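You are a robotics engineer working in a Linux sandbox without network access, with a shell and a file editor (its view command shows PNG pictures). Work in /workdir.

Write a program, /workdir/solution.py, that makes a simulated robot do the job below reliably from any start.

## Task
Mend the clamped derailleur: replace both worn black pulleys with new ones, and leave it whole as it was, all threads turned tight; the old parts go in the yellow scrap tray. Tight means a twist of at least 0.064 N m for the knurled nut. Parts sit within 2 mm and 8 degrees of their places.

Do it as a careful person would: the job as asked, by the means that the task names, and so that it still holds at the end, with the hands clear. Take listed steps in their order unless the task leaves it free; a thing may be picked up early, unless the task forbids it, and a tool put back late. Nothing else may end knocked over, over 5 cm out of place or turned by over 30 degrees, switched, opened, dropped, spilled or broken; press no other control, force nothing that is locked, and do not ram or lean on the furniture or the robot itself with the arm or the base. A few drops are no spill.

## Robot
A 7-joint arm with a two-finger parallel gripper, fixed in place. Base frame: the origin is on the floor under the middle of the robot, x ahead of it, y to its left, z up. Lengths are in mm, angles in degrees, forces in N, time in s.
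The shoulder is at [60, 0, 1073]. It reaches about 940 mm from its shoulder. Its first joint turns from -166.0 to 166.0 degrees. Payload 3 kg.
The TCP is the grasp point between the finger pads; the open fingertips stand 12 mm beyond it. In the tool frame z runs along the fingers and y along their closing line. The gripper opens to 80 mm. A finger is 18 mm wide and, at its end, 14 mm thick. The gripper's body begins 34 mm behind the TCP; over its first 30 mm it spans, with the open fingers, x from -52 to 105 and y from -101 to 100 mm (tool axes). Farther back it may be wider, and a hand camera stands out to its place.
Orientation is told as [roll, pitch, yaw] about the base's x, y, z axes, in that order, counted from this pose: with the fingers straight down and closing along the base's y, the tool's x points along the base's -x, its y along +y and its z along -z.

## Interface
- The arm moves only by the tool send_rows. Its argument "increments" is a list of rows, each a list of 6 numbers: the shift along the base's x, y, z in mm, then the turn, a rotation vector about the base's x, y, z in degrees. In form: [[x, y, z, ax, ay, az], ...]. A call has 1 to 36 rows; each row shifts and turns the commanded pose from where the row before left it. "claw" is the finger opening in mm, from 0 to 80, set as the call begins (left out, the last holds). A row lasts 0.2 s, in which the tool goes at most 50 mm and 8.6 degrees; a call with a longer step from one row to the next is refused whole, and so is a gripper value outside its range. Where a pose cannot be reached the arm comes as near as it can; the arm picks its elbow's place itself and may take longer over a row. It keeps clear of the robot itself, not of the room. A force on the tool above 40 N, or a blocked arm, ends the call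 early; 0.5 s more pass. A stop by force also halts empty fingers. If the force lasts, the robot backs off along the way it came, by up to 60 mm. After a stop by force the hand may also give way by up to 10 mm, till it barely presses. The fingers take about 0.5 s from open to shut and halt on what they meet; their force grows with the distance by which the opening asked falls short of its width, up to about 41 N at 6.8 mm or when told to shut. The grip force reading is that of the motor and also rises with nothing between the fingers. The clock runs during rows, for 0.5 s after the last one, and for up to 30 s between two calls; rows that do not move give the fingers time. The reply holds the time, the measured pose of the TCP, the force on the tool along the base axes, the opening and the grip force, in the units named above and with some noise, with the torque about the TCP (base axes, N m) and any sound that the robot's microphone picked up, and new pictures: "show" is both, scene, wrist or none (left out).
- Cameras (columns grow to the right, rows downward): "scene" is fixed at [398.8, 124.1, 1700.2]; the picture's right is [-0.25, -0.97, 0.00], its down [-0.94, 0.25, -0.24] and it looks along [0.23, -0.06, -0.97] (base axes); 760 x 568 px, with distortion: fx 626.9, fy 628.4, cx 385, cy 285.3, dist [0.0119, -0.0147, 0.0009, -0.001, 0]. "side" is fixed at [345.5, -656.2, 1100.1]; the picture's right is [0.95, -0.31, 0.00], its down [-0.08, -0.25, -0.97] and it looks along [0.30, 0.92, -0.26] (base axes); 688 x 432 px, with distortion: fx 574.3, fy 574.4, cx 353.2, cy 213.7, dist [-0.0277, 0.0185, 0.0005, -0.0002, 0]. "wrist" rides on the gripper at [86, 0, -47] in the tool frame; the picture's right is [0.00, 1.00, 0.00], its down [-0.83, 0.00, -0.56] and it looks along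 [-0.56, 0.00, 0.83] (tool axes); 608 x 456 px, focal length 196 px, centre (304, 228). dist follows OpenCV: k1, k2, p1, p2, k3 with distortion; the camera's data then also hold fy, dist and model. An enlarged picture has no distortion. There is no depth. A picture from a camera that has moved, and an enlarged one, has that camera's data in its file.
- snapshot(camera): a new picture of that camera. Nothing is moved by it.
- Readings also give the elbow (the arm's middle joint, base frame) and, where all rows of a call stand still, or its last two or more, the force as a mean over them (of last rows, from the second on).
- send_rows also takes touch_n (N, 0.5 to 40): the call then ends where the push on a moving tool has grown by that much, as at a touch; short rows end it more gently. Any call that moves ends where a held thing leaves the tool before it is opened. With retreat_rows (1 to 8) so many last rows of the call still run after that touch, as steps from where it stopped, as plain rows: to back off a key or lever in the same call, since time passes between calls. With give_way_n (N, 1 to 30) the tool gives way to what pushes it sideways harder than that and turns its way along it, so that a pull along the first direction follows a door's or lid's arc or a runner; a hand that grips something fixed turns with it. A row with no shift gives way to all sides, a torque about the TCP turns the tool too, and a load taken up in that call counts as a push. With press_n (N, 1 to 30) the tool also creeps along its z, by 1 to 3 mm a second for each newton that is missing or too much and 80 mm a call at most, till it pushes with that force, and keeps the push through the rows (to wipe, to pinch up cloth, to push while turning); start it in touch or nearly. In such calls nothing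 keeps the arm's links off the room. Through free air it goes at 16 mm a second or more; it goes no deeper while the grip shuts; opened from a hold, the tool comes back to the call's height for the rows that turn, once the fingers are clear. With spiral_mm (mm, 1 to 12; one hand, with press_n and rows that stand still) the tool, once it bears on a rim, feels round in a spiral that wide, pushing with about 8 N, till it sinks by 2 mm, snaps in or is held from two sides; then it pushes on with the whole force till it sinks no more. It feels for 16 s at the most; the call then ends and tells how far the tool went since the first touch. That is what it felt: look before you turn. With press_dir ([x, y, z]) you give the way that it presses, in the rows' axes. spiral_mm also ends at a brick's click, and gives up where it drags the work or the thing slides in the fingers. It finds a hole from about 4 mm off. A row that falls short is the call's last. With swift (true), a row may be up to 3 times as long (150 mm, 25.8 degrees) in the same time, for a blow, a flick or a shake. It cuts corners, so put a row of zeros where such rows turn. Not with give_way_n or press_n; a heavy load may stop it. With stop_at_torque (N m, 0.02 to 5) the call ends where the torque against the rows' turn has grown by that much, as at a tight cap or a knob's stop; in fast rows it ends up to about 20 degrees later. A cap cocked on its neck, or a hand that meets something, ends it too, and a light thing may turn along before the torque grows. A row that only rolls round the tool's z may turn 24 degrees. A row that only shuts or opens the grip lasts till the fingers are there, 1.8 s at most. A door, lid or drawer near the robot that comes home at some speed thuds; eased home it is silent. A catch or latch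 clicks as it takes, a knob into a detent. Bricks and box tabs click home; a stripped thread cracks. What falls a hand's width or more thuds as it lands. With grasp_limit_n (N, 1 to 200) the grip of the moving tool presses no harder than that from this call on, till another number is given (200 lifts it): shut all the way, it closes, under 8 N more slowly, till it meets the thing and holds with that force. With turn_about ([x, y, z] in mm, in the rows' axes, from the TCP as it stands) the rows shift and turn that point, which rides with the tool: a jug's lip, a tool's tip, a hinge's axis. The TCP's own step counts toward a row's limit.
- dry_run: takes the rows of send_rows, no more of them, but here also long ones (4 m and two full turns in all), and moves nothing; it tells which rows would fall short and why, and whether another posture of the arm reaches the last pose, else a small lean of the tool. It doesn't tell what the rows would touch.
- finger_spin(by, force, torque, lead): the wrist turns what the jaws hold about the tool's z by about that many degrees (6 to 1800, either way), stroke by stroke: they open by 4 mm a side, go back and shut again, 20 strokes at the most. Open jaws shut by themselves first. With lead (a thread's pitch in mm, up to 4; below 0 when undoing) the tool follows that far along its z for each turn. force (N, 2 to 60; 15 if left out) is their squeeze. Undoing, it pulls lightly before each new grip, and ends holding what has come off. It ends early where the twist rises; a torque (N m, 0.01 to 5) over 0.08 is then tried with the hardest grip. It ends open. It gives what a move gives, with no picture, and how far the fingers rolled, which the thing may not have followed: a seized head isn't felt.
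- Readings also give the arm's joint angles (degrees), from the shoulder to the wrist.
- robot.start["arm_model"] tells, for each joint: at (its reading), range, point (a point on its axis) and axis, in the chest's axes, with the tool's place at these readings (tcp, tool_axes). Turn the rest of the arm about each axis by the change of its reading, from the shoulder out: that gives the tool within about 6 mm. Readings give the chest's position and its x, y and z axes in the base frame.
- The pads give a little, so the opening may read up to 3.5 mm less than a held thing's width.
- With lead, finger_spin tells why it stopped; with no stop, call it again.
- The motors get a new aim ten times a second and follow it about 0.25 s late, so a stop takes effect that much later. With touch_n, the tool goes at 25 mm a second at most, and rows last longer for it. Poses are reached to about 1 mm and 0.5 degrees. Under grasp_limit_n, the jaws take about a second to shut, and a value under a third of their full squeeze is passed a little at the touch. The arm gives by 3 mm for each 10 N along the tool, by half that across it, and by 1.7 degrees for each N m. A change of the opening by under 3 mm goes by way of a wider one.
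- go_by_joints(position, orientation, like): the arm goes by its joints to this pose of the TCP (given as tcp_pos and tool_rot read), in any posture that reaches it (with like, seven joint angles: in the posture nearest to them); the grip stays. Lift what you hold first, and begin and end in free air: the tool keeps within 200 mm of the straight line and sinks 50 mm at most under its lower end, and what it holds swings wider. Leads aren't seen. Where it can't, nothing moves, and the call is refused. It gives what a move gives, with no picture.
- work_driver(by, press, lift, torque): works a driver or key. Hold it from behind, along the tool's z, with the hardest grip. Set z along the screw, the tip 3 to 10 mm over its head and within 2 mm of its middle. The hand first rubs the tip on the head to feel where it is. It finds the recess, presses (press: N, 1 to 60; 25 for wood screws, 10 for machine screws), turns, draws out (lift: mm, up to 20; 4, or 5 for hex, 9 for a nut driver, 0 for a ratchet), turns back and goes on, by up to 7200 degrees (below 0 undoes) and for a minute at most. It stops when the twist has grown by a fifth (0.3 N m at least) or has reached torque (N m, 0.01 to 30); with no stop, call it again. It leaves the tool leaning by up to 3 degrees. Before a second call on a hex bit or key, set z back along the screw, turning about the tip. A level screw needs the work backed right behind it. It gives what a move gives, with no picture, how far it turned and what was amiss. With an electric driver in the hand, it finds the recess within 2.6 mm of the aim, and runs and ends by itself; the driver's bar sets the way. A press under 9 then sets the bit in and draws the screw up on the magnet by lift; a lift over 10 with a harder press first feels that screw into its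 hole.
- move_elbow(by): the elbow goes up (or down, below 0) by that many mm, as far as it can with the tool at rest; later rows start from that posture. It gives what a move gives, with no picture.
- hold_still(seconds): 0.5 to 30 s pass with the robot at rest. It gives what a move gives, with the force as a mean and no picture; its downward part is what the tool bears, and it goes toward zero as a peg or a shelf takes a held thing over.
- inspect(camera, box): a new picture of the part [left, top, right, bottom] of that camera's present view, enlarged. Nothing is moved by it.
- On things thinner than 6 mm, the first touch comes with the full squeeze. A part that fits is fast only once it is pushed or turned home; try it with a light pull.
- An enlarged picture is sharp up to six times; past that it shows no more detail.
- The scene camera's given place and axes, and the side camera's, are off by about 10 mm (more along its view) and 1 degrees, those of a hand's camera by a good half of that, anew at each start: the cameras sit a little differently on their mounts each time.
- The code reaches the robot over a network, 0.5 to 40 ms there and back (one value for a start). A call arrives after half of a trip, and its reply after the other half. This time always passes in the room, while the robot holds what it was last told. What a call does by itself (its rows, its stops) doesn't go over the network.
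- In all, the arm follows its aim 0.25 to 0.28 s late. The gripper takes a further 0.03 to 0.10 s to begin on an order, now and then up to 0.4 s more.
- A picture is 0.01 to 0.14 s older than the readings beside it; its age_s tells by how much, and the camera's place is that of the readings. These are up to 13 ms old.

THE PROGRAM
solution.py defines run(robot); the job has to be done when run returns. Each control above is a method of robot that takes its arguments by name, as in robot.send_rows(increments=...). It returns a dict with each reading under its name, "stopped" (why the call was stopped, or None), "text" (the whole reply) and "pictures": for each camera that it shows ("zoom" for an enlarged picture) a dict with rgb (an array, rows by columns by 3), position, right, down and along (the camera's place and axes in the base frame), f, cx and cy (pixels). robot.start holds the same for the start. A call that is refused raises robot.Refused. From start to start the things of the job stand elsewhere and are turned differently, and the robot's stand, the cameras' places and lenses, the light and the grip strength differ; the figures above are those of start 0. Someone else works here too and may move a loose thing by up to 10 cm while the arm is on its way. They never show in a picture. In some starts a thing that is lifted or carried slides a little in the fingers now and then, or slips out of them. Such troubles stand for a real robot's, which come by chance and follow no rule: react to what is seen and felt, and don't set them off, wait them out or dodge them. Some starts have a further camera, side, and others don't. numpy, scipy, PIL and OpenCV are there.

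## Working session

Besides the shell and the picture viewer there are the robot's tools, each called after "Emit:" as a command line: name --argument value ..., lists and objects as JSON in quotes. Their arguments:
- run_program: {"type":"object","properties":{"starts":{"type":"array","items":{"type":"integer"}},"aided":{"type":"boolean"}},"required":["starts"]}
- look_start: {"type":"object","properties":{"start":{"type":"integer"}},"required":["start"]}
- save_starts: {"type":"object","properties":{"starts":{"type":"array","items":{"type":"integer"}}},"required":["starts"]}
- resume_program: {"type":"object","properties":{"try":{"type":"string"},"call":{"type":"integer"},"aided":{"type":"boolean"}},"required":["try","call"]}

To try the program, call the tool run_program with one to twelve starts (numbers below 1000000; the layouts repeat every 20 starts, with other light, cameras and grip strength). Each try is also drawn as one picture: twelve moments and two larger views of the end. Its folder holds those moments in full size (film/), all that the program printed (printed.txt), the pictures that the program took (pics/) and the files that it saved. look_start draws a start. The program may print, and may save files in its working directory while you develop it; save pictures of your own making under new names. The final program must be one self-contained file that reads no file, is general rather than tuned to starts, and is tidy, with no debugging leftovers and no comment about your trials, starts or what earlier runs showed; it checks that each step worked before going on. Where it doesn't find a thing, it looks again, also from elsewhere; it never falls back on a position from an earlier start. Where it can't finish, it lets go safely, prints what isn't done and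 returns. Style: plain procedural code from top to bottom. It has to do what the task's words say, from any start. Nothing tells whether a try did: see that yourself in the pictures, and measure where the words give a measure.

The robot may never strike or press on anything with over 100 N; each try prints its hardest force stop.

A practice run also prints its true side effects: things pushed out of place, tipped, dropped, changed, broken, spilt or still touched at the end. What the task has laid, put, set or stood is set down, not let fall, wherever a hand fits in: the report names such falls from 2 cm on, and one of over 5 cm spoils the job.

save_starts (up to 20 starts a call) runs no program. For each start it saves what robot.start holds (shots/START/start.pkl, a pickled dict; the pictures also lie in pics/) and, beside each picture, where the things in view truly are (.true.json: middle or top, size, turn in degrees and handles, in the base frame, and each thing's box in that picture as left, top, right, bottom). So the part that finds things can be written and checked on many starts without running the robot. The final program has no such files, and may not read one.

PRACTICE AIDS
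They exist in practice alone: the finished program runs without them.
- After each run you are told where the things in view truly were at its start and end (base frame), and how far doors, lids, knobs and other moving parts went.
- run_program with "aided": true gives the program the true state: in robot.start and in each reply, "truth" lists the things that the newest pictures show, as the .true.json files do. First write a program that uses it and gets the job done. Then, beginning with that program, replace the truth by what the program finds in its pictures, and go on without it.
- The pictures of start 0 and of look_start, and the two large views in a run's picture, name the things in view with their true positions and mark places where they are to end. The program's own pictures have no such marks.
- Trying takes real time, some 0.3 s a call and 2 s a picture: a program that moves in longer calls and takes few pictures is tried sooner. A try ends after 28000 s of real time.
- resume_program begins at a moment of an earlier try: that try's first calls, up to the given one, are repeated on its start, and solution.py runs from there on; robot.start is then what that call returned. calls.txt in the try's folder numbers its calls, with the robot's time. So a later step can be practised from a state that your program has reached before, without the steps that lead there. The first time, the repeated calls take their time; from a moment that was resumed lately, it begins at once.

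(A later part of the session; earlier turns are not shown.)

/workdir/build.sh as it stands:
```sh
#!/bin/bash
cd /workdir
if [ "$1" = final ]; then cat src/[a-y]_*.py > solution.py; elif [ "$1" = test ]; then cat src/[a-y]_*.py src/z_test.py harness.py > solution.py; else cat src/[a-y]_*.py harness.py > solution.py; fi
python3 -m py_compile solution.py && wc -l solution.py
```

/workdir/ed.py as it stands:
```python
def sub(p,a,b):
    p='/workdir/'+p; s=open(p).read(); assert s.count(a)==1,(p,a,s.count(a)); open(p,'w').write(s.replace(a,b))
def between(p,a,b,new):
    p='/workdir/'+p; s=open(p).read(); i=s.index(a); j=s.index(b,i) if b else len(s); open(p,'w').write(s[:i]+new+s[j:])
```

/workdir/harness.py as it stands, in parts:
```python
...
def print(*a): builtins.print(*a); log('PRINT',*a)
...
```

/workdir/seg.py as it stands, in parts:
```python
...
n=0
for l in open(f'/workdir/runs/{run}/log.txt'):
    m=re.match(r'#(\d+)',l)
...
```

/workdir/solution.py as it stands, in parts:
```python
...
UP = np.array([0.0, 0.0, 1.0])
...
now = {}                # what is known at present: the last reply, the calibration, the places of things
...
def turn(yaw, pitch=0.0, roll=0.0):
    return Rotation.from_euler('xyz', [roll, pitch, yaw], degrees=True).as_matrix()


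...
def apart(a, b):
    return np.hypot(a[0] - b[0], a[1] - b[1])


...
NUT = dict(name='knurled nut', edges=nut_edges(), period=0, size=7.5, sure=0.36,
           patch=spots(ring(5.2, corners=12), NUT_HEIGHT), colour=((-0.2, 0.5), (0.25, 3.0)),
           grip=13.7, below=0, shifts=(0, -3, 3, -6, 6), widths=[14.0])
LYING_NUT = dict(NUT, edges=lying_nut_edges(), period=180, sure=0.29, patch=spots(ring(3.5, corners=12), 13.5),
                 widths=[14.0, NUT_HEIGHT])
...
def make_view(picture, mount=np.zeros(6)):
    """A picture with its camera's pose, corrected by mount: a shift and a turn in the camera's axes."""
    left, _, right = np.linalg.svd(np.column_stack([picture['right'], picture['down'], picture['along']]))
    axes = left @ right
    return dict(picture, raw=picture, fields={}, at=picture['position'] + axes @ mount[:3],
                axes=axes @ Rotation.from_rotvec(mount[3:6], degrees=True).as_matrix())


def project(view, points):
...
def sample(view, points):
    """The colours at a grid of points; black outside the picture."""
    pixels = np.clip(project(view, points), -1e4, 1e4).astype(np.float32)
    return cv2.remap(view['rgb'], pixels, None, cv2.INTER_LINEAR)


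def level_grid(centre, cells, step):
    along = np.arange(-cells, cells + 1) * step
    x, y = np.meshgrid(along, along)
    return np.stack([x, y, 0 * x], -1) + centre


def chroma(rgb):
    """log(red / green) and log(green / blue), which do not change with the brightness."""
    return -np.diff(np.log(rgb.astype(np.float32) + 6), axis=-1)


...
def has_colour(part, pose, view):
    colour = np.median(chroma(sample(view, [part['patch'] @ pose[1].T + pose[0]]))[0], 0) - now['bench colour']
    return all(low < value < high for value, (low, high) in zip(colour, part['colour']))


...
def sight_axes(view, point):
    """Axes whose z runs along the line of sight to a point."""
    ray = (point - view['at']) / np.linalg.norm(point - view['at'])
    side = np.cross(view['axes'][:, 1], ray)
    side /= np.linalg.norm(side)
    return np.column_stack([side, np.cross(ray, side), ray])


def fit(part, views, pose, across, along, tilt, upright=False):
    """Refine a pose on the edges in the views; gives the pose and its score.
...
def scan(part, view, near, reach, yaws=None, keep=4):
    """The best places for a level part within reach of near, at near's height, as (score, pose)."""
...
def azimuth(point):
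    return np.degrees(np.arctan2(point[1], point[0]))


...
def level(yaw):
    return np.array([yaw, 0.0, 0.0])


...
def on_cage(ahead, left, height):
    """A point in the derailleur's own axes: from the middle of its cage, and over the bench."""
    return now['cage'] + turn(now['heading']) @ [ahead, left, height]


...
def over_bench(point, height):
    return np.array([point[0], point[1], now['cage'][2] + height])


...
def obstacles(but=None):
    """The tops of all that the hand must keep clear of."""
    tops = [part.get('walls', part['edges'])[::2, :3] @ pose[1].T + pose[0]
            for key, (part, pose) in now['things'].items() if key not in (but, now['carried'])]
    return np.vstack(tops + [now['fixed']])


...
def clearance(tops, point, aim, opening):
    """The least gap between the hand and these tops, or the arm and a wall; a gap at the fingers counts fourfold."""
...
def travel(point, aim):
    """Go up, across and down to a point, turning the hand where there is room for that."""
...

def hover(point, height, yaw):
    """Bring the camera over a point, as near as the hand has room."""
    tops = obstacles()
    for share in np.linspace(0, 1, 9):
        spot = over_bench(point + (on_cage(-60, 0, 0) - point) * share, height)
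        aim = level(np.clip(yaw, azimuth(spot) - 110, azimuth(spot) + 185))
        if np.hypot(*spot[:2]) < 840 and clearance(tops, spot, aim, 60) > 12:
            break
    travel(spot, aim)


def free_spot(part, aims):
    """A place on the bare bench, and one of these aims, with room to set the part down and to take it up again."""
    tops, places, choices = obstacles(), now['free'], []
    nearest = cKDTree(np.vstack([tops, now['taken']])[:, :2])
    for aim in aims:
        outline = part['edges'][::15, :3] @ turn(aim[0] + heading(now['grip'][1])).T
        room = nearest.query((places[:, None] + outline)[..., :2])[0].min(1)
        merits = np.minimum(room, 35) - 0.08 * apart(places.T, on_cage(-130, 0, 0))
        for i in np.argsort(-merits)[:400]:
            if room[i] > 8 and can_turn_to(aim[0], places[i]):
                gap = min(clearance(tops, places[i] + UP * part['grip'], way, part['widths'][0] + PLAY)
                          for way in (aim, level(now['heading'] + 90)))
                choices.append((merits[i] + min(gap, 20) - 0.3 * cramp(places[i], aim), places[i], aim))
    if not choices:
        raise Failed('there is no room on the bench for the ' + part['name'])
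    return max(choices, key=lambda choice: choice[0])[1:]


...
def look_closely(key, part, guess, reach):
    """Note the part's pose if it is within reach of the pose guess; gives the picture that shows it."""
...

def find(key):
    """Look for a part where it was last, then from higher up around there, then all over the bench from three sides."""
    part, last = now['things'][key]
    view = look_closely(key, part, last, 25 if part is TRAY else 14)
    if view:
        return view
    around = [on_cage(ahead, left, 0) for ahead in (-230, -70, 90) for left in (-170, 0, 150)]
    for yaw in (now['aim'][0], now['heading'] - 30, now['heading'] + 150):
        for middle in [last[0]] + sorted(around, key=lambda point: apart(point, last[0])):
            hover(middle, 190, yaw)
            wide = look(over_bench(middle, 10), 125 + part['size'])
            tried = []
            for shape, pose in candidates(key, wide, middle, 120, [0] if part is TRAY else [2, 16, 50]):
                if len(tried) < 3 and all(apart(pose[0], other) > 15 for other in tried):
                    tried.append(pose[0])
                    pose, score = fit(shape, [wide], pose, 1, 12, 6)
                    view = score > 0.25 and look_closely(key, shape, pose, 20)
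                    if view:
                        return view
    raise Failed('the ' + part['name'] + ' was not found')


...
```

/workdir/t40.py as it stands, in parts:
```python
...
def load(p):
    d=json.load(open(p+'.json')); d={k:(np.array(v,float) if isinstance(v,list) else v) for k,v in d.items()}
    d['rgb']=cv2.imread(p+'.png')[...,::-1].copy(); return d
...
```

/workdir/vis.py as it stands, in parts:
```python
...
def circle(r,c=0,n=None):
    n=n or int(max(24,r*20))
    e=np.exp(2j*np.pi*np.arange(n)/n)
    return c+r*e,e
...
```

View /tmp/m.png

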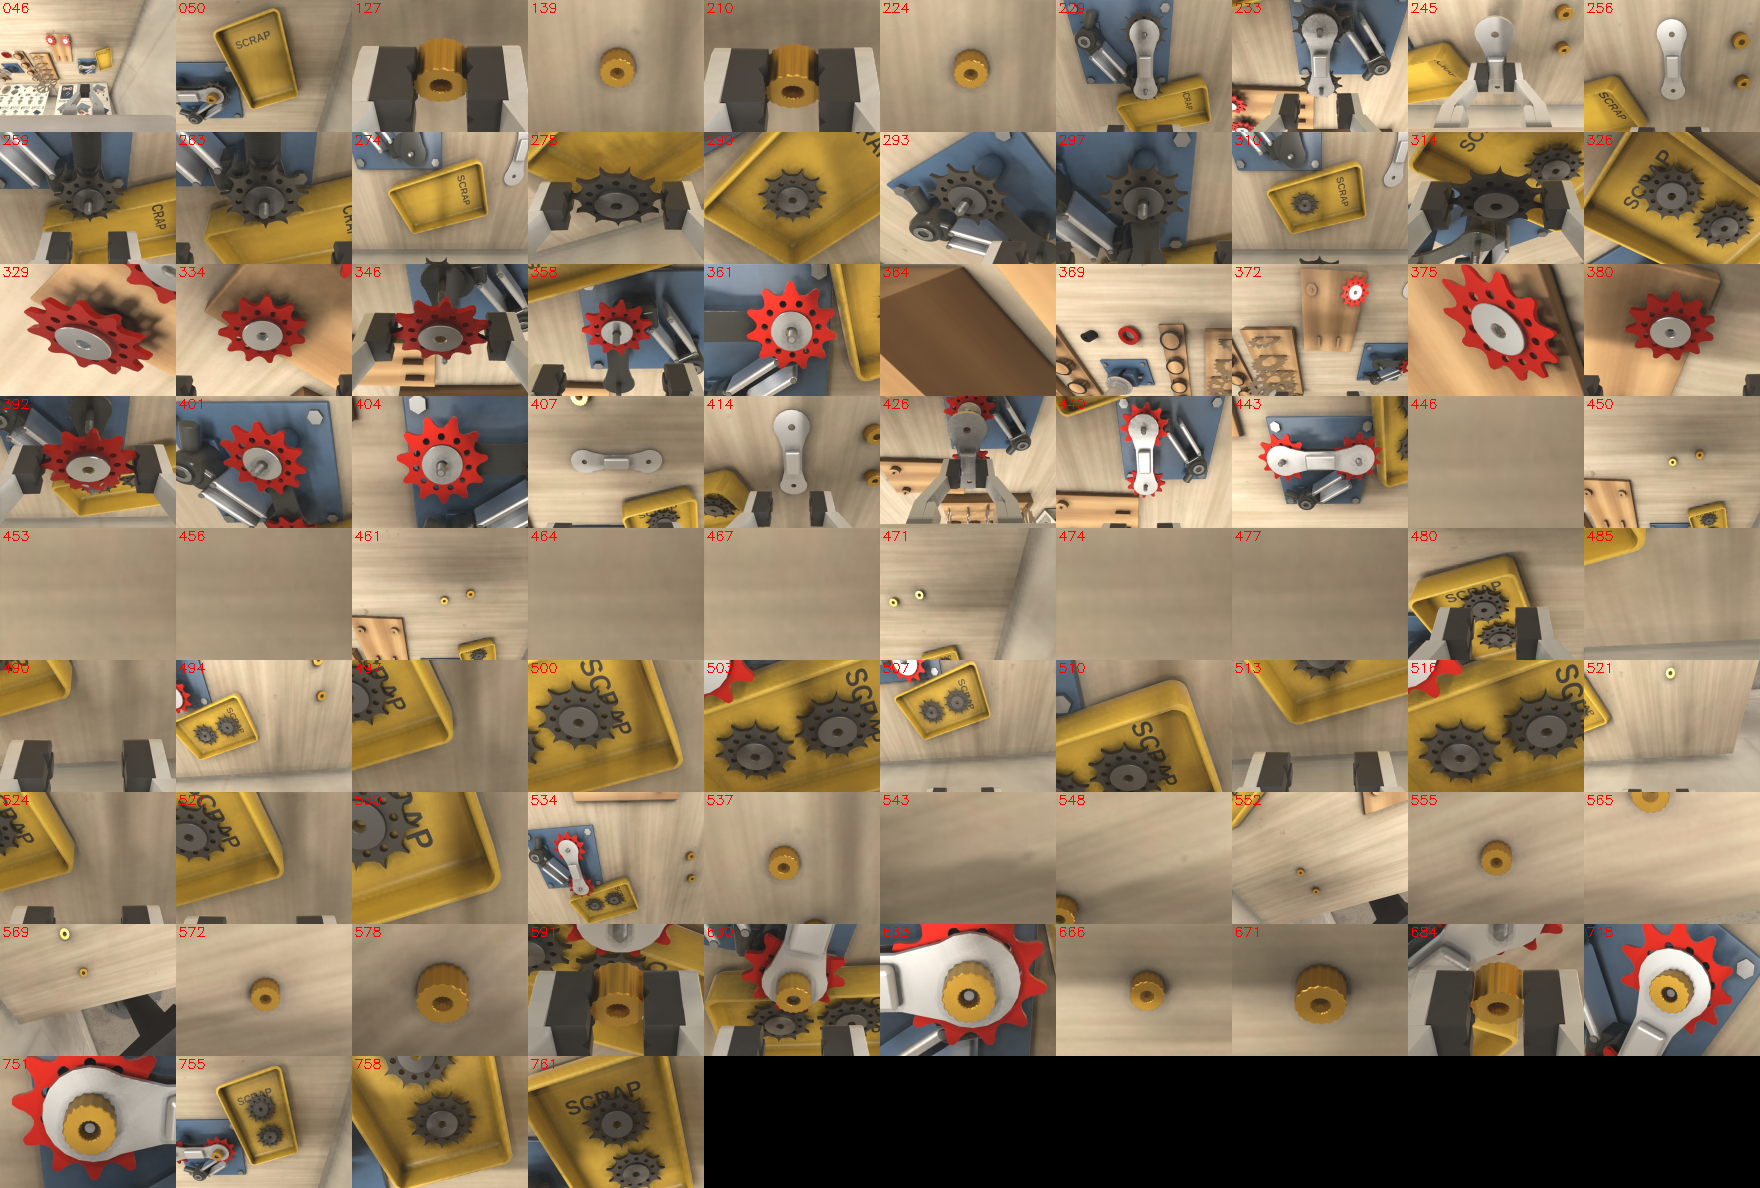

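```bash
cd /workdir && cat > t43.py <<'E'
from t40 import load
import solution as S, glob, numpy as np, cv2
from solution import *
r='runs/053_start109/pics/'
now.update(cage=np.array([370,646,740.]),heading=45.,things={'a':(NUT,(np.zeros(3),np.eye(3)))})
v=make_view(load(r+'046_zoom'))
g=level_grid(on_cage(-150,0,0),30,3.0); now['bench colour']=np.median(chroma(sample(v,g)).reshape(-1,2),0); print(now['bench colour'])
out=[]
for n in ('450','461','471','494','534','552','569'):
    v=make_view(load(r+n+'_zoom'))
    ray=v['axes']@[(304-v['cx'])/v['f'],(228-v['cy'])/v['f'],1]; mid=v['at']+ray*(750-v['at'][2])/ray[2]
    print(n,mid.round(),v['f'],v['at'])
    im=v['rgb'][...,::-1].copy()
    rows=[]
    for shape in (NUT,LYING_NUT):
        for h in (2,16,50):
            for score,pose in scan(shape,v,over_bench(mid,h),120):
                col=np.median(chroma(sample(v,[shape['patch']@pose[1].T+pose[0]]))[0],0)-now['bench colour']
                px=project(v,pose[0]+UP*8)
                if score>0.17: rows.append((score,shape is NUT,h,pose,px,col,has_colour(shape,pose,v),shape))
    for x in sorted(rows,key=lambda x:-x[0])[:7]:
        p,s=fit(x[7],[v],x[3],1,12,6)
        print('   %.2f'%x[0],'up' if x[1] else 'ly',x[2],x[3][0][:2].round(),x[4].round(),x[5].round(2),x[6],'fit',p[0].round(),round(float(s),2))
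E
python3 t43.py
```

```text
[0.11599874 0.18751621]
450 [217. 494. 750.] 433.9 [151.7 437.2 977.7]
   0.81 up 2 [216. 495.] [306. 228.] [-0.04  0.49] True fit [220. 498. 729.] 0.82
   0.75 up 16 [212. 492.] [306. 228.] [-0.05  0.47] True fit [219. 498. 730.] 0.82
   0.74 up 2 [172. 520.] [399. 203.] [0.16 0.69] True fit [173. 525. 730.] 0.76
   0.70 up 16 [171. 515.] [398. 203.] [0.16 0.66] True fit [173. 524. 732.] 0.76
   0.57 up 50 [202. 483.] [306. 226.] [-0.02  0.4 ] True fit [218. 497. 733.] 0.82
   0.55 up 50 [168. 502.] [398. 202.] [0.14 0.53] True fit [172. 523. 735.] 0.76
   0.51 up 16 [337. 465.] [130. 340.] [0.12 0.16] False fit [338. 465. 757.] 0.57
461 [212. 479. 750.] 432.9 [147.5 420.6 977. ]
   0.79 up 2 [216. 494.] [318. 251.] [0.02 0.57] True fit [221. 499. 727.] 0.8
   0.77 up 2 [172. 520.] [409. 228.] [0.14 0.71] True fit [173. 526. 728.] 0.8
   0.75 up 16 [171. 513.] [408. 228.] [0.14 0.68] True fit [173. 525. 730.] 0.8
   0.74 up 16 [212. 489.] [318. 251.] [0.02 0.54] True fit [220. 498. 728.] 0.8
   0.60 up 50 [166. 498.] [409. 227.] [0.12 0.53] True fit [173. 523. 734.] 0.79
   0.57 up 50 [201. 479.] [319. 250.] [0.03 0.43] True fit [219. 497. 732.] 0.79
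   0.45 up 50 [307. 456.] [145. 357.] [0.11 0.16] False fit [332. 462. 763.] 0.57
471 [108. 585. 750.] 417.2 [ 96.1 530.8 978. ]
   0.78 up 2 [170. 525.] [136. 230.] [-0.12  0.09] False fit [178. 524. 726.] 0.86
   0.71 up 2 [215. 499.] [ 47. 257.] [-0.12  0.32] True fit [222. 497. 727.] 0.8
   0.71 up 16 [165. 525.] [136. 230.] [-0.12  0.09] False fit [172. 525. 734.] 0.83
   0.63 up 16 [207. 501.] [ 47. 257.] [-0.12  0.32] True fit [221. 497. 729.] 0.8
   0.51 up 50 [153. 527.] [141. 229.] [-0.06  0.1 ] False fit [171. 525. 738.] 0.83
   0.42 up 50 [189. 506.] [ 48. 256.] [-0.09  0.32] True fit [219. 498. 732.] 0.8
   0.36 up 50 [155. 525.] [132. 229.] [-0.06  0.07] False fit [171. 525. 737.] 0.83
494 [209. 636. 750.] 432.9 [262.6 566.4 977.5]
   0.72 up 2 [170. 533.] [502. 124.] [0.16 0.67] True fit [165. 531. 728.] 0.77
   0.67 up 16 [176. 535.] [502. 123.] [0.16 0.66] True fit [166. 532. 730.] 0.77
   0.60 up 50 [190. 541.] [501. 124.] [0.15 0.55] True fit [167. 532. 733.] 0.77
   0.56 up 50 [260. 659.] [178. 233.] [-0.06 -0.12] False fit [261. 662. 792.] 0.61
   0.49 up 50 [280. 693.] [102. 261.] [-0.06 -0.11] False fit [280. 689. 797.] 0.5
   0.42 ly 50 [304. 642.] [101. 130.] [-0.21 -0.27] False fit [310. 651. 770.] 0.44
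   0.39 up 16 [260. 677.] [178. 234.] [-0.06 -0.11] False fit [261. 662. 791.] 0.61
534 [324. 601. 750.] 433.9 [375.1 529.8 977.8]
   0.74 up 16 [434. 688.] [ 26. 227.] [-0.09 -0.12] False fit [434. 688. 757.] 0.62
   0.73 up 2 [439. 699.] [ 25. 227.] [-0.08 -0.12] False fit [434. 689. 756.] 0.62
   0.65 up 2 [219. 506.] [563. 222.] [0.17 0.67] True fit [208. 504. 726.] 0.76
   0.61 up 50 [425. 664.] [ 26. 228.] [-0.08 -0.12] False fit [433. 685. 760.] 0.61
   0.59 up 16 [229. 507.] [563. 220.] [0.17 0.65] True fit [210. 504. 728.] 0.76
   0.54 up 50 [286. 650.] [298. 372.] [-0.05 -0.09] False fit [293. 639. 805.] 0.58
   0.50 up 50 [305. 685.] [231. 392.] [-0.05 -0.09] False fit [306. 685. 791.] 0.54
552 [207. 504. 750.] 432.4 [290.6 533.  976.3]
   0.74 up 2 [164. 527.] [237. 277.] [0.17 0.67] True fit [155. 527. 727.] 0.76
   0.70 up 16 [171. 528.] [237. 277.] [0.16 0.65] True fit [156. 527. 730.] 0.76
   0.70 up 2 [132. 481.] [290. 343.] [0.16 0.65] True fit [121. 477. 727.] 0.76
   0.69 up 16 [142. 484.] [290. 343.] [0.16 0.62] True fit [123. 478. 730.] 0.75
   0.56 up 50 [191. 528.] [238. 276.] [0.16 0.55] True fit [159. 527. 735.] 0.75
   0.51 up 50 [166. 492.] [290. 342.] [0.14 0.47] True fit [128. 480. 737.] 0.74
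   0.38 up 50 [169. 494.] [289. 337.] [0.17 0.47] True fit [131. 481. 741.] 0.73
569 [ 99. 453. 750.] 432.4 [179.5 491.3 976.4]
   0.76 up 2 [123. 475.] [289. 169.] [0.14 0.69] True fit [120. 474. 731.] 0.77
   0.76 up 2 [159. 525.] [224.  34.] [-0.12  0.32] True fit [156. 529. 725.] 0.83
   0.71 up 16 [126. 476.] [288. 168.] [0.14 0.68] True fit [121. 475. 732.] 0.77
   0.71 up 16 [160. 524.] [224.  34.] [-0.11  0.32] True fit [156. 529. 727.] 0.83
   0.62 up 50 [135. 479.] [288. 167.] [0.12 0.53] True fit [122. 475. 735.] 0.77
   0.59 up 50 [163. 518.] [224.  34.] [-0.08  0.3 ] True fit [157. 529. 730.] 0.83
   0.39 up 2 [126. 476.] [290. 163.] [0.14 0.6 ] True fit [121. 475. 731.] 0.77
```

```bash
cd /workdir && cat > t44.py <<'E'
from t40 import load
import solution as S, glob, numpy as np, cv2
from solution import *
r='runs/053_start109/pics/'
for n in '139 224 443 446 450 453 456 461 464 467 471 474 477 480 537 543 548 552 555 565 569 572 578 666 671'.split():
    v=make_view(load(r+n+'_zoom'))
    ray=v['axes']@[(304-v['cx'])/v['f'],(228-v['cy'])/v['f'],1]; mid=v['at']+ray*(748-v['at'][2])/ray[2]
    print(n,'mid',mid.round(),'f',v['f'],'c',v['cx'],v['cy'],'at',v['at'],'az',round(azimuth(v['along'])))
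E
python3 t44.py
```

```text
139 mid [217. 500. 748.] f 1306.6 c 340.7 268.1 at [273.7 437.2 879.2] az 135
224 mid [172. 527. 748.] f 1292.4 c 353.6 264.3 at [228.  463.  879.2] az 135
443 mid [389. 654. 748.] f 439.3 c 326.5 321.2 at [340.7 617.2 900.4] az 45
446 mid [250. 527. 748.] f 1213.3 c 273.0 1414.5 at [268.7 541.8 879.7] az 45
450 mid [217. 494. 748.] f 433.9 c 312.9 331.2 at [151.7 437.2 977.7] az 44
453 mid [251. 528. 748.] f 1025.0 c 314.5 1195.0 at [266.7 543.  879.2] az 45
456 mid [250. 528. 748.] f 999.2 c 286.1 1164.9 at [266.5 541.9 879.7] az 45
461 mid [213. 479. 748.] f 432.9 c 312.9 329.8 at [147.5 420.6 977. ] az 45
464 mid [250. 528. 748.] f 1033.9 c 306.6 1205.4 at [265.4 543.2 879.6] az 45
467 mid [251. 528. 748.] f 999.2 c 306.6 1164.9 at [266.4 543.  879.5] az 45
471 mid [108. 585. 748.] f 417.2 c 247.5 401.9 at [ 96.1 530.8 978. ] az 45
474 mid [253. 526. 748.] f 1025.0 c 345.9 1195.0 at [266.1 544.2 876.8] az 45
477 mid [250. 528. 748.] f 1016.2 c 285.8 1184.8 at [267.3 542.1 880. ] az 45
480 mid [242. 669. 748.] f 775.4 c 333.7 27.8 at [130.2 567.7 880.7] az 45
537 mid [215. 495. 748.] f 1114.7 c 321.1 285.0 at [265.8 433.6 877.2] az 131
543 mid [215. 505. 748.] f 1606.7 c 369.7 26.7 at [290.7 533.5 839.4] az -156
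548 mid [212. 504. 748.] f 1292.4 c 353.6 271.0 at [290.5 533.  879.4] az -156
552 mid [207. 504. 748.] f 432.4 c 316.2 331.9 at [290.6 533.  976.3] az -156
555 mid [132. 481. 748.] f 1128.8 c 347.3 294.4 at [206.1 508.  879.9] az -156
565 mid [103. 454. 748.] f 1306.6 c 340.7 274.8 at [178.9 492.4 880.7] az -150
569 mid [ 99. 453. 748.] f 432.4 c 318.4 329.7 at [179.5 491.3 976.4] az -150
572 mid [129. 479. 748.] f 1111.2 c 340.9 267.8 at [204.8 515.5 880.4] az -151
578 mid [134. 478. 748.] f 1564.5 c 372.0 24.0 at [214.8 472.3 837.9] az 180
666 mid [169. 519. 748.] f 1311.4 c 344.2 274.9 at [106.4 463.9 881. ] az 45
671 mid [165. 517. 748.] f 1564.5 c 372.0 16.0 at [101.6 466.3 838.7] az 42
```

```bash
cd /workdir && cp -r src bak/src_confirm && cp solution.py bak/final_confirm.py && grep -l "def hover" src/*.py && grep -l "^def find(" src/*.py && python3 - <<'E'
from ed import *
import glob,os
f=[p[len('/workdir/'):] for p in glob.glob('/workdir/src/*.py') if 'def hover' in open(p).read()][0]
between(f,'def hover','def free_spot','''def hover(point, height, yaw):
    """Bring the camera as near over a point as the hand has room, at this yaw unless that hides the point."""
    tops, choices = obstacles(), []
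    for by in (0, 45, -45, 90, -90):
        for share in np.linspace(0, 1, 9):
            spot = over_bench(point + (on_cage(-60, 0, 0) - point) * share, height)
            aim = level(np.clip(yaw + by, azimuth(spot) - 110, azimuth(spot) + 185))
            if np.hypot(*spot[:2]) < 840 and clearance(tops, spot, aim, 60) > 12:
                break
        hidden = max(0.0, abs((point - spot) @ turn(aim[0])[:, 0]) - 70)
        choices.append((3 * hidden + 0.3 * abs(by) + 0.1 * apart(point, spot), spot, aim))
    travel(*min(choices, key=lambda choice: choice[0])[1:])


''')
f=[p[len('/workdir/'):] for p in glob.glob('/workdir/src/*.py') if 'def find(' in open(p).read()][0]
sub(f,'''                    pose, score = fit(shape, [wide], pose, 1, 12, 6)
                    view = score > 0.25 and look_closely(key, shape, pose, 20)
''','''                    (origin, axes), score = fit(shape, [wide], pose, 1, 12, 6)
                    ray = sight_axes(wide, origin)[:, 2]
                    origin = origin + ray * max(0.0, now['cage'][2] - origin[2]) / ray[2]   # not under the bench
                    view = score > 0.25 and look_closely(key, shape, (origin, axes), 20)
''')
E
./build.sh; awk 'length>120' src/*.py; cat ev.py; cat seg.py
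```

```text
src/f_room.py
src/g_find.py
1359 solution.py
            kind = rng.integers(3 if ((now['things']['tray'][1][0] - now['cage']) @ turn(now['heading']))[0] < -30 else 2)
                place = tray[0] + tray[1] @ [rng.choice([-1, 1]) * (54 - 16 * big), rng.choice([-1, 1]) * (29 - 16 * big), 8]
import sys,re,glob,numpy as np
lim=float(sys.argv[2]) if len(sys.argv)>2 else 9
for d in sorted(glob.glob(f'/workdir/runs/{sys.argv[1]}*')):
    L=open(d+'/log.txt').read().split('\n'); out=[]; last=''
    for l in L:
        m=re.match(r'#(\d+) (\S+) ([\d.]+) (\S+) (\S+) (\S+) r (\S+) (\S+) (\S+) F (\S+) (\S+) (\S+) Mz (\S+) w (\S+) g (\S+) j2 (\S+)(.*)',l)
        if m:
            last=m[1]; F=np.array([float(m[i]) for i in(10,11,12)]); x=m[17].split('|')[0].strip()
            usual=any(k in m[2] for k in('feel_nut_top','screw_on/strokes','start_thread/rise')) or ('set_down/move' in m[2] or 'slip_on/move' in m[2]) and 'touch' in x
            if np.linalg.norm(F)>(lim+8 if 'strokes' in m[2] or 'feel' in m[2] else lim) or (x and not usual) or 'limit' in x:
                out.append(f"#{m[1]} {m[2]} ({m[4]},{m[5]},{m[6]}) y{m[9]} F{F.round().astype(int).tolist()} w{m[14]} {x[:70]}")
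        elif l.startswith('PRINT') and 'Done' not in l: out.append(f'#{last} '+l[:90])
        elif re.match(r'    (sits .* False|start_thread .* False)',l): out.append(f'#{last}'+l[:90])
        elif l.startswith('    measure_grip'):
            v=[float(x) for x in re.findall(r'-?[\d.]+',l)]
            if abs(v[0])>2 or max(abs(v[3]),abs(v[4]))>2.5 or v[2]<-16: out.append(f'#{last}'+l)
    print(d.split('/')[-1],L[-2][:12]); [print('  ',o) for o in out]
import sys,re
run,a,b,pat=sys.argv[1],int(sys.argv[2]),int(sys.argv[3]),sys.argv[4] if len(sys.argv)>4 else '.'
n=0
for l in open(f'/workdir/runs/{run}/log.txt'):
    m=re.match(r'#(\d+)',l)
    if m: n=int(m[1])
    if a<=n<=b and re.search(pat,l): print(('' if m else f'#{n}')+l.rstrip()[:175])
```

Emit:
run_program --starts '[109,96,111,112,113,114,115,116]'

```text
start 109: the program ran to its end; ended at 860 s after 581 calls; force stops 0; side effects: none; picture: runs/054_start109/film.png
truly, at the start (base frame, mm): cage plate middle [370.0, 646.0, 795.0], turned -45.0 degrees; new red pulley middle [345.0, 467.0, 762.0], turned -48.0 degrees; new red pulley middle [395.0, 410.0, 762.0], turned -48.0 degrees; knurled nut middle [344.0, 671.0, 798.0], turned -45.0 degrees; knurled nut middle [395.0, 620.0, 798.0], turned -45.0 degrees; worn black pulley middle [344.0, 671.0, 787.0], turned -45.0 degrees; worn black pulley middle [395.0, 620.0, 787.0], turned -45.0 degrees; yellow scrap tray top [272.0, 699.0, 747.0], turned 152.0 degrees
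truly, at the end (base frame, mm): cage plate middle [370.0, 646.0, 795.0], turned -45.0 degrees; new red pulley middle [395.0, 620.0, 787.0], turned -135.0 degrees; new red pulley middle [344.0, 671.0, 787.0], turned -135.0 degrees; knurled nut middle [344.0, 671.0, 798.0], turned 33.0 degrees; knurled nut middle [395.0, 620.0, 798.0], turned 56.0 degrees; worn black pulley middle [286.0, 727.0, 751.0], turned -71.0 degrees; worn black pulley middle [262.0, 676.0, 751.0], turned -169.0 degrees; yellow scrap tray top [273.0, 697.0, 747.0], turned 151.0 degrees; yellow scrap tray middle [273.0, 697.0, 756.0], turned 151.0 degrees; peg board middle [407.0, 472.0, 751.0], turned -48.0 degrees; leaflet middle [613.0, 837.0, 873.0], turned -43.0 degrees; shiny eighteen-tooth sprocket middle [563.0, 436.0, 785.0], turned -45.0 degrees; shiny fourteen-tooth sprocket middle [529.0, 402.0, 777.0], turned -45.0 degrees; shiny twenty-five-tooth sprocket middle [597.0, 470.0, 799.0], turned -45.0 degrees; shiny twenty-two-tooth sprocket middle [631.0, 504.0, 793.0], turned -45.0 degrees; slotted block middle [596.0, 469.0, 751.0], turned -45.0 degrees
Done: new pulleys fitted, both nuts tight, worn pulleys in the tray.

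start 96: the program ran to its end; ended at 904 s after 618 calls; force stops 0; side effects: none; picture: runs/054_start96/film.png
truly, at the start (base frame, mm): cage plate middle [370.0, 646.0, 795.0], turned -45.0 degrees; new red pulley middle [422.0, 558.0, 762.0], turned -49.0 degrees; new red pulley middle [472.0, 500.0, 762.0], turned -49.0 degrees; knurled nut middle [344.0, 671.0, 798.0], turned -45.0 degrees; knurled nut middle [395.0, 620.0, 798.0], turned -45.0 degrees; worn black pulley middle [344.0, 671.0, 787.0], turned -45.0 degrees; worn black pulley middle [395.0, 620.0, 787.0], turned -45.0 degrees; yellow scrap tray top [272.0, 734.0, 747.0], turned 30.0 degrees
truly, at the end (base frame, mm): cage plate middle [370.0, 646.0, 795.0], turned -45.0 degrees; new red pulley middle [345.0, 671.0, 787.0], turned -21.0 degrees; new red pulley middle [395.0, 621.0, 787.0], turned -37.0 degrees; knurled nut middle [344.0, 671.0, 798.0], turned 125.0 degrees; knurled nut middle [395.0, 620.0, 798.0], turned 154.0 degrees; worn black pulley middle [278.0, 702.0, 752.0], turned -179.0 degrees; worn black pulley middle [257.0, 733.0, 752.0], turned 23.0 degrees; yellow scrap tray top [272.0, 729.0, 747.0], turned 31.0 degrees; yellow scrap tray middle [271.0, 729.0, 756.0], turned 31.0 degrees; peg board middle [485.0, 562.0, 751.0], turned -49.0 degrees; leaflet middle [623.0, 818.0, 873.0], turned -49.0 degrees; shiny twenty-five-tooth sprocket middle [597.0, 470.0, 799.0], turned -45.0 degrees; shiny eighteen-tooth sprocket middle [563.0, 436.0, 785.0], turned -45.0 degrees; shiny fourteen-tooth sprocket middle [529.0, 402.0, 777.0], turned -45.0 degrees; shiny twenty-two-tooth sprocket middle [631.0, 504.0, 793.0], turned -45.0 degrees; slotted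 block middle [596.0, 469.0, 751.0], turned -45.0 degrees
The knurled nut slipped out of the fingers; looking for it.
Done: new pulleys fitted, both nuts tight, worn pulleys in the tray.

start 111: the program ran to its end; ended at 835 s after 578 calls; force stops 0; side effects: none; picture: runs/054_start111/film.png
truly, at the start (base frame, mm): cage plate middle [668.0, 245.0, 795.0], turned -90.0 degrees; new red pulley middle [622.0, 133.0, 762.0], turned -90.0 degrees; new red pulley middle [622.0, 57.0, 762.0], turned -90.0 degrees; knurled nut middle [668.0, 281.0, 798.0], turned -90.0 degrees; knurled nut middle [668.0, 209.0, 798.0], turned -90.0 degrees; worn black pulley middle [668.0, 281.0, 787.0], turned -90.0 degrees; worn black pulley middle [668.0, 209.0, 787.0], turned -90.0 degrees; yellow scrap tray top [708.0, 400.0, 744.0], turned -90.0 degrees
truly, at the end (base frame, mm): cage plate middle [668.0, 245.0, 795.0], turned -90.0 degrees; new red pulley middle [668.0, 281.0, 787.0], turned -63.0 degrees; new red pulley middle [668.0, 209.0, 787.0], turned -114.0 degrees; knurled nut middle [668.0, 281.0, 798.0], turned 83.0 degrees; knurled nut middle [668.0, 209.0, 798.0], turned 87.0 degrees; worn black pulley middle [731.0, 392.0, 748.0], turned -129.0 degrees; worn black pulley middle [689.0, 390.0, 749.0], turned -98.0 degrees; yellow scrap tray top [710.0, 402.0, 744.0], turned -91.0 degrees; yellow scrap tray middle [710.0, 402.0, 753.0], turned -91.0 degrees; peg board middle [672.0, 94.0, 751.0], turned -90.0 degrees; leaflet middle [948.0, 156.0, 873.0], turned -91.0 degrees; shiny twenty-five-tooth sprocket middle [705.0, -40.0, 799.0], turned -90.0 degrees; shiny eighteen-tooth sprocket middle [656.0, -40.0, 785.0],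 turned -90.0 degrees; shiny twenty-two-tooth sprocket middle [752.0, -40.0, 793.0], turned -90.0 degrees; shiny thirty-two-tooth sprocket middle [801.0, -40.0, 813.0], turned -90.0 degrees; shiny fourteen-tooth sprocket middle [608.0, -40.0, 777.0], turned -90.0 degrees
Done: new pulleys fitted, both nuts tight, worn pulleys in the tray.

start 112: the program ran to its end; ended at 859 s after 592 calls; force stops 0; side effects: none; picture: runs/054_start112/film.png
truly, at the start (base frame, mm): cage plate middle [618.0, 395.0, 795.0], turned -90.0 degrees; new red pulley middle [579.0, 283.0, 762.0], turned -84.0 degrees; new red pulley middle [588.0, 208.0, 762.0], turned -84.0 degrees; knurled nut middle [618.0, 431.0, 798.0], turned -90.0 degrees; knurled nut middle [618.0, 359.0, 798.0], turned -90.0 degrees; worn black pulley middle [618.0, 431.0, 787.0], turned -90.0 degrees; worn black pulley middle [618.0, 359.0, 787.0], turned -90.0 degrees; yellow scrap tray top [571.0, 498.0, 747.0], turned 98.0 degrees; sprocket spacer middle [557.0, -12.0, 767.0], turned -90.0 degrees; lockring middle [553.0, -100.0, 747.0], turned -90.0 degrees; sprocket spacer middle [621.0, -12.0, 767.0], turned -90.0 degrees; shiny fourteen-tooth sprocket middle [558.0, 110.0, 777.0], turned -90.0 degrees; shiny eighteen-tooth sprocket middle [606.0, 110.0, 785.0], turned -90.0 degrees; axle end cap middle [553.0, -180.0, 750.0], turned -90.0 degrees; shiny twenty-five-tooth sprocket middle [655.0, 110.0, 799.0], turned -90.0 degrees; peg board middle [653.0, -12.0, 754.0], turned -90.0 degrees
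truly, at the end (base frame, mm): cage plate middle [618.0, 395.0, 795.0], turned -90.0 degrees; new red pulley middle [618.0, 431.0, 787.0], turned -49.0 degrees; new red pulley middle [617.0, 360.0, 787.0], turned 99.0 degrees; knurled nut middle [618.0, 431.0, 798.0], turned 23.0 degrees; knurled nut middle [618.0, 359.0, 798.0], turned -9.0 degrees; worn black pulley middle [544.0, 496.0, 751.0], turned 143.0 degrees; worn black pulley middle [593.0, 505.0, 751.0], turned -49.0 degrees; yellow scrap tray top [570.0, 499.0, 747.0], turned 101.0 degrees; yellow scrap tray middle [570.0, 500.0, 756.0], turned 101.0 degrees; peg board middle [632.0, 251.0, 751.0], turned -84.0 degrees; leaflet middle [916.0, 381.0, 873.0], turned -94.0 degrees; shiny twenty-five-tooth sprocket middle [655.0, 110.0, 799.0], turned -90.0 degrees; shiny eighteen-tooth sprocket middle [606.0, 110.0, 785.0], turned -90.0 degrees; shiny fourteen-tooth sprocket middle [558.0, 110.0, 777.0], turned -90.0 degrees; shiny twenty-two-tooth sprocket middle [702.0, 110.0, 793.0], turned -90.0 degrees; slotted block middle [653.0, 110.0, 751.0], turned -90.0 degrees
Done: new pulleys fitted, both nuts tight, worn pulleys in the tray.

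start 113: the program ran to its end; ended at 838 s after 585 calls; force stops 0; side effects: none; picture: runs/054_start113/film.png
truly, at the start (base frame, mm): cage plate middle [618.0, 295.0, 795.0], turned -90.0 degrees; new red pulley middle [620.0, 190.0, 762.0], turned -89.0 degrees; new red pulley middle [621.0, 114.0, 762.0], turned -89.0 degrees; knurled nut middle [618.0, 331.0, 798.0], turned -90.0 degrees; knurled nut middle [618.0, 259.0, 798.0], turned -90.0 degrees; worn black pulley middle [618.0, 331.0, 787.0], turned -90.0 degrees; worn black pulley middle [618.0, 259.0, 787.0], turned -90.0 degrees; yellow scrap tray top [658.0, 450.0, 744.0], turned -90.0 degrees; shiny fourteen-tooth sprocket middle [558.0, 10.0, 777.0], turned -90.0 degrees; peg board middle [671.0, 153.0, 751.0], turned -89.0 degrees; shiny eighteen-tooth sprocket middle [606.0, 10.0, 785.0], turned -90.0 degrees; shiny twenty-five-tooth sprocket middle [655.0, 10.0, 799.0], turned -90.0 degrees; yellow scrap tray middle [658.0, 450.0, 753.0], turned -90.0 degrees; slotted block middle [653.0, 10.0, 751.0], turned -90.0 degrees; shiny twenty-two-tooth sprocket middle [702.0, 10.0, 793.0], turned -90.0 degrees
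truly, at the end (base frame, mm): cage plate middle [618.0, 295.0, 795.0], turned -90.0 degrees; new red pulley middle [618.0, 331.0, 787.0], turned -49.0 degrees; new red pulley middle [618.0, 259.0, 787.0], turned 81.0 degrees; knurled nut middle [618.0, 331.0, 798.0], turned 13.0 degrees; knurled nut middle [618.0, 259.0, 798.0], turned 14.0 degrees; worn black pulley middle [677.0, 441.0, 748.0], turned -90.0 degrees; worn black pulley middle [641.0, 442.0, 749.0], turned -89.0 degrees; yellow scrap tray top [665.0, 450.0, 744.0], turned -89.0 degrees; yellow scrap tray middle [665.0, 450.0, 753.0], turned -89.0 degrees; leaflet middle [907.0, 294.0, 873.0], turned -93.0 degrees; peg board middle [671.0, 153.0, 751.0], turned -89.0 degrees; shiny twenty-five-tooth sprocket middle [655.0, 10.0, 799.0], turned -90.0 degrees; shiny eighteen-tooth sprocket middle [606.0, 10.0, 785.0], turned -90.0 degrees; shiny twenty-two-tooth sprocket middle [702.0, 10.0, 793.0], turned -90.0 degrees; shiny fourteen-tooth sprocket middle [558.0, 10.0, 777.0], turned -90.0 degrees; shiny thirty-two-tooth sprocket middle [751.0, 10.0, 813.0], turned -90.0 degrees
Done: new pulleys fitted, both nuts tight, worn pulleys in the tray.

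start 114: the program ran to its end; ended at 860 s after 586 calls; force stops 0; side effects: none; picture: runs/054_start114/film.png
truly, at the start (base frame, mm): cage plate middle [618.0, 195.0, 795.0], turned -90.0 degrees; new red pulley middle [547.0, 96.0, 762.0], turned -100.0 degrees; new red pulley middle [534.0, 22.0, 762.0], turned -100.0 degrees; knurled nut middle [618.0, 231.0, 798.0], turned -90.0 degrees; knurled nut middle [618.0, 159.0, 798.0], turned -90.0 degrees; worn black pulley middle [618.0, 231.0, 787.0], turned -90.0 degrees; worn black pulley middle [618.0, 159.0, 787.0], turned -90.0 degrees; yellow scrap tray top [658.0, 350.0, 744.0], turned -90.0 degrees; shiny fourteen-tooth sprocket middle [558.0, -90.0, 777.0], turned -90.0 degrees; shiny eighteen-tooth sprocket middle [606.0, -90.0, 785.0], turned -90.0 degrees; peg board middle [590.0, 50.0, 751.0], turned -100.0 degrees; shiny twenty-five-tooth sprocket middle [655.0, -90.0, 799.0], turned -90.0 degrees
truly, at the end (base frame, mm): cage plate middle [617.0, 195.0, 795.0], turned -90.0 degrees; new red pulley middle [618.0, 231.0, 787.0], turned -65.0 degrees; new red pulley middle [618.0, 160.0, 787.0], turned -166.0 degrees; knurled nut middle [618.0, 231.0, 798.0], turned 13.0 degrees; knurled nut middle [618.0, 159.0, 798.0], turned -24.0 degrees; worn black pulley middle [681.0, 341.0, 748.0], turned -90.0 degrees; worn black pulley middle [642.0, 342.0, 749.0], turned -96.0 degrees; yellow scrap tray top [660.0, 350.0, 744.0], turned -90.0 degrees; yellow scrap tray middle [660.0, 350.0, 753.0], turned -90.0 degrees; peg board middle [590.0, 50.0, 751.0], turned -100.0 degrees; leaflet middle [888.0, 125.0, 873.0], turned -91.0 degrees; shiny twenty-five-tooth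 sprocket middle [655.0, -90.0, 799.0], turned -90.0 degrees; shiny eighteen-tooth sprocket middle [606.0, -90.0, 785.0], turned -90.0 degrees; shiny twenty-two-tooth sprocket middle [702.0, -90.0, 793.0], turned -90.0 degrees; shiny fourteen-tooth sprocket middle [558.0, -90.0, 777.0], turned -90.0 degrees; shiny thirty-two-tooth sprocket middle [751.0, -90.0, 813.0], turned -90.0 degrees
Done: new pulleys fitted, both nuts tight, worn pulleys in the tray.

start 115: the program ran to its end; ended at 845 s after 577 calls; force stops 0; side effects: none; picture: runs/054_start115/film.png
truly, at the start (base frame, mm): cage plate middle [540.0, -334.0, 795.0], turned -135.0 degrees; new red pulley middle [349.0, -290.0, 762.0], turned -100.0 degrees; new red pulley middle [336.0, -365.0, 762.0], turned -100.0 degrees; knurled nut middle [565.0, -309.0, 798.0], turned -135.0 degrees; knurled nut middle [514.0, -360.0, 798.0], turned -135.0 degrees; worn black pulley middle [565.0, -309.0, 787.0], turned -135.0 degrees; worn black pulley middle [514.0, -360.0, 787.0], turned -135.0 degrees; yellow scrap tray top [677.0, -253.0, 744.0], turned -135.0 degrees; shiny fourteen-tooth sprocket middle [295.0, -493.0, 777.0], turned -135.0 degrees; shiny eighteen-tooth sprocket middle [330.0, -528.0, 785.0], turned -135.0 degrees; shiny twenty-five-tooth sprocket middle [364.0, -562.0, 799.0], turned -135.0 degrees; sprocket spacer middle [209.0, -579.0, 767.0], turned -135.0 degrees; peg board middle [391.0, -336.0, 751.0], turned -100.0 degrees; sprocket spacer middle [254.0, -624.0, 767.0], turned -135.0 degrees; shiny twenty-two-tooth sprocket middle [398.0, -596.0, 793.0], turned -135.0 degrees; slotted block middle [363.0, -561.0, 751.0], turned -135.0 degrees
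truly, at the end (base frame, mm): cage plate middle [539.0, -334.0, 795.0], turned -135.0 degrees; new red pulley middle [514.0, -360.0, 787.0], turned -143.0 degrees; new red pulley middle [565.0, -309.0, 787.0], turned -126.0 degrees; knurled nut middle [565.0, -309.0, 798.0], turned 83.0 degrees; knurled nut middle [514.0, -360.0, 798.0], turned 12.0 degrees; worn black pulley middle [688.0, -275.0, 748.0], turned -135.0 degrees; worn black pulley middle [663.0, -250.0, 749.0], turned -135.0 degrees; yellow scrap tray top [683.0, -256.0, 744.0], turned -135.0 degrees; yellow scrap tray middle [683.0, -256.0, 753.0], turned -135.0 degrees; peg board middle [391.0, -336.0, 751.0], turned -100.0 degrees; leaflet middle [705.0, -559.0, 873.0], turned -130.0 degrees; shiny twenty-five-tooth sprocket middle [364.0, -562.0, 799.0], turned -135.0 degrees; shiny eighteen-tooth sprocket middle [330.0, -528.0, 785.0], turned -135.0 degrees; shiny twenty-two-tooth sprocket middle [398.0, -596.0, 793.0], turned -135.0 degrees; shiny fourteen-tooth sprocket middle [295.0, -493.0, 777.0], turned -135.0 degrees; shiny thirty-two-tooth sprocket middle [432.0, -630.0, 813.0], turned -135.0 degrees
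Done: new pulleys fitted, both nuts tight, worn pulleys in the tray.

start 116: the program ran to its end; ended at 831 s after 557 calls; force stops 0; side effects: none; picture: runs/054_start116/film.png
truly, at the start (base frame, mm): cage plate middle [370.0, 646.0, 795.0], turned -45.0 degrees; new red pulley middle [422.0, 558.0, 762.0], turned -49.0 degrees; new red pulley middle [472.0, 500.0, 762.0], turned -49.0 degrees; knurled nut middle [344.0, 671.0, 798.0], turned -45.0 degrees; knurled nut middle [395.0, 620.0, 798.0], turned -45.0 degrees; worn black pulley middle [344.0, 671.0, 787.0], turned -45.0 degrees; worn black pulley middle [395.0, 620.0, 787.0], turned -45.0 degrees; yellow scrap tray top [272.0, 734.0, 747.0], turned 30.0 degrees
truly, at the end (base frame, mm): cage plate middle [369.0, 646.0, 795.0], turned -45.0 degrees; new red pulley middle [344.0, 671.0, 787.0], turned -20.0 degrees; new red pulley middle [395.0, 620.0, 787.0], turned -36.0 degrees; knurled nut middle [344.0, 671.0, 798.0], turned 44.0 degrees; knurled nut middle [395.0, 620.0, 798.0], turned 54.0 degrees; worn black pulley middle [275.0, 709.0, 754.0], turned -178.0 degrees; worn black pulley middle [256.0, 727.0, 753.0], turned 12.0 degrees; yellow scrap tray top [271.0, 726.0, 747.0], turned 32.0 degrees; yellow scrap tray middle [271.0, 727.0, 756.0], turned 32.0 degrees; peg board middle [485.0, 562.0, 751.0], turned -49.0 degrees; leaflet middle [623.0, 818.0, 873.0], turned -49.0 degrees; shiny twenty-five-tooth sprocket middle [597.0, 470.0, 799.0], turned -45.0 degrees; shiny eighteen-tooth sprocket middle [563.0, 436.0, 785.0], turned -45.0 degrees; shiny fourteen-tooth sprocket middle [529.0, 402.0, 777.0], turned -45.0 degrees; shiny twenty-two-tooth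 sprocket middle [631.0, 504.0, 793.0], turned -45.0 degrees
Done: new pulleys fitted, both nuts tight, worn pulleys in the tray.
```

```bash
cd /workdir && python3 ev.py 054 | cut -c1-150 | head -50; grep -h "survey" runs/054*/log.txt | grep "^    survey" | sed 's/.*tray/tray/' | cut -c1-160; cat > t45.py <<'E'
import pickle,cv2,glob,sys,numpy as np
src=''.join(open(f).read() for f in sorted(glob.glob('src/[a-y]_*.py'))); exec(src)
out=[]
for r in sys.argv[1:]:
    st=pickle.load(open(f'runs/{r}/state.pkl','rb'))
    for f in sorted(glob.glob(f'runs/{r}/v*.pkl')):
        d=pickle.load(open(f,'rb'))
        if 'survey' in d['who']: break
    p=d['pic']; p['rgb']=cv2.imdecode(p['rgb'],1); now.update(st)
    v=make_view(p,st['mount']); c=on_cage(-40,0,0)
    im=sample(v,level_grid(c,260,1.5))[...,::-1].copy()
    for q in st['fixed']:
        h=q[2]-c[2]; col=(0,0,255) if h>500 else (0,160,255) if h>100 else (255,0,0) if h>20 else (0,255,0)
        cv2.circle(im,tuple(((q-c)[:2]/1.5+260).astype(int).tolist()),0,col,-1)
    out.append(im)
cv2.imwrite('/tmp/m.png',np.hstack(out))
E
python3 t45.py 054_start109 054_start96 054_start116
```

```text
054_start109 cpu 68.3
   #341 bring/mount/slip_on (394.3,620.4,794.1) y-44.8 F[-1, -1, 4] w47.6 the tool went since the first touch: [-0.4, -0.9, 0.1] stopped in row 
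054_start111 cpu 58.24
   #307 bring/mount/slip_on (668.2,281.2,793.0) y90.1 F[1, 0, 4] w47.5 the tool went since the first touch: [0.8, 0.6, 0.1] stopped in row 2:
   #372    measure_grip [0.23, 0.01, -16.51] [-0.29, -0.02, 0.1]
   #378 bring/mount/slip_on (668.3,244.4,807.7) y90.0 F[-1, 1, 3] w12.5 the tool went since the first touch: [-0.7, 0.3, -9.7] stopped in row 
054_start112 cpu 57.14
   #315 bring/mount/slip_on (617.9,430.6,791.3) y90.2 F[-1, 1, 5] w47.8 the tool went since the first touch: [-0.5, -0.1, 0.0] stopped in row 
   #350 bring/mount/slip_on (617.6,359.3,791.8) y90.2 F[1, 1, 2] w47.3 the tool went since the first touch: [0.1, 0.8, -10.0] stopped in row 
   #425 screw_on/start_thread/slip_on (617.3,431.6,814.5) y136.2 F[1, 1, 5] w13.4 the tool went since the first touch: [0.1, 0.0, -0.1] stopped in row
054_start113 cpu 58.67
   #350 bring/mount/slip_on (618.0,259.3,791.3) y90.1 F[-1, -1, 3] w47.4 the tool went since the first touch: [-0.1, -0.7, -17.5] stopped in ro
   #420 screw_on/start_thread/slip_on (618.4,330.7,811.7) y135.5 F[0, 0, 5] w14.1 the tool went since the first touch: [1.1, -0.1, -2.4] stopped in ro
054_start114 cpu 63.14
   #332 bring/mount/slip_on (617.9,160.5,792.0) y-90.2 F[0, 0, 5] w47.2 the tool went since the first touch: [0.5, 1.0, -0.4] stopped in row 2
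   #403 screw_on/start_thread/slip_on (618.0,231.3,811.5) y134.8 F[-1, 0, 5] w14.1 the tool went since the first touch: [-1.3, 0.1, -2.3] stopped in r
   #512 screw_on/start_thread/slip_on (618.2,159.2,811.4) y134.7 F[0, 1, 6] w13.8 the tool went since the first touch: [0.0, 0.1, -0.1] stopped in row
054_start115 cpu 63.52
   #347 bring/mount/slip_on (513.2,-360.2,790.6) y-134.4 F[-1, 1, 5] w47.0 the tool went since the first touch: [-0.5, 0.7, -0.1] stopped in row 
054_start116 cpu 60.96
054_start96 cpu 68.26
   #101    measure_grip [2.08, -0.11, -14.06] [0.31, 0.65, 178.81]
   #318 bring/mount/slip_on (344.8,670.9,791.2) y134.7 F[-1, -1, 3] w47.4 the tool went since the first touch: [-0.1, -0.4, -9.9] stopped in row
   #355 bring/mount/slip_on (395.0,620.7,791.5) y-45.1 F[0, 2, 5] w47.2 the tool went since the first touch: [-0.2, 1.1, -0.1] stopped in row 
   #513 slip_on/travel/move (345.9,560.2,832.8) y113.2 F[-1, -1, 0] w0.0 stopped in row 11: the held thing left the tool
   #513 PRINT The knurled nut slipped out of the fingers; looking for it.
tray', [272.0, 705.0, 740.0]) ('left new', [390.0, 413.0, 758.0]) ('right new', [341.0, 469.0, 758.0])
tray', [712.0, 404.0, 740.0]) ('left new', [617.0, 135.0, 758.0]) ('right new', [617.0, 62.0, 758.0])
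tray', [576.0, 503.0, 740.0]) ('left new', [574.0, 287.0, 758.0]) ('right new', [583.0, 214.0, 758.0])
tray', [663.0, 455.0, 740.0]) ('left new', [615.0, 195.0, 758.0]) ('right new', [616.0, 121.0, 758.0])
tray', [663.0, 354.0, 740.0]) ('left new', [544.0, 100.0, 758.0]) ('right new', [531.0, 28.0, 758.0])
tray', [685.0, -252.0, 740.0]) ('left new', [339.0, -360.0, 758.0]) ('right new', [162.0, -610.0, 758.0])
tray', [273.0, 741.0, 740.0]) ('left new', [416.0, 557.0, 758.0]) ('right new', [464.0, 502.0, 758.0])
tray', [273.0, 740.0, 740.0]) ('left new', [415.0, 556.0, 758.0]) ('right new', [462.0, 501.0, 758.0])
```

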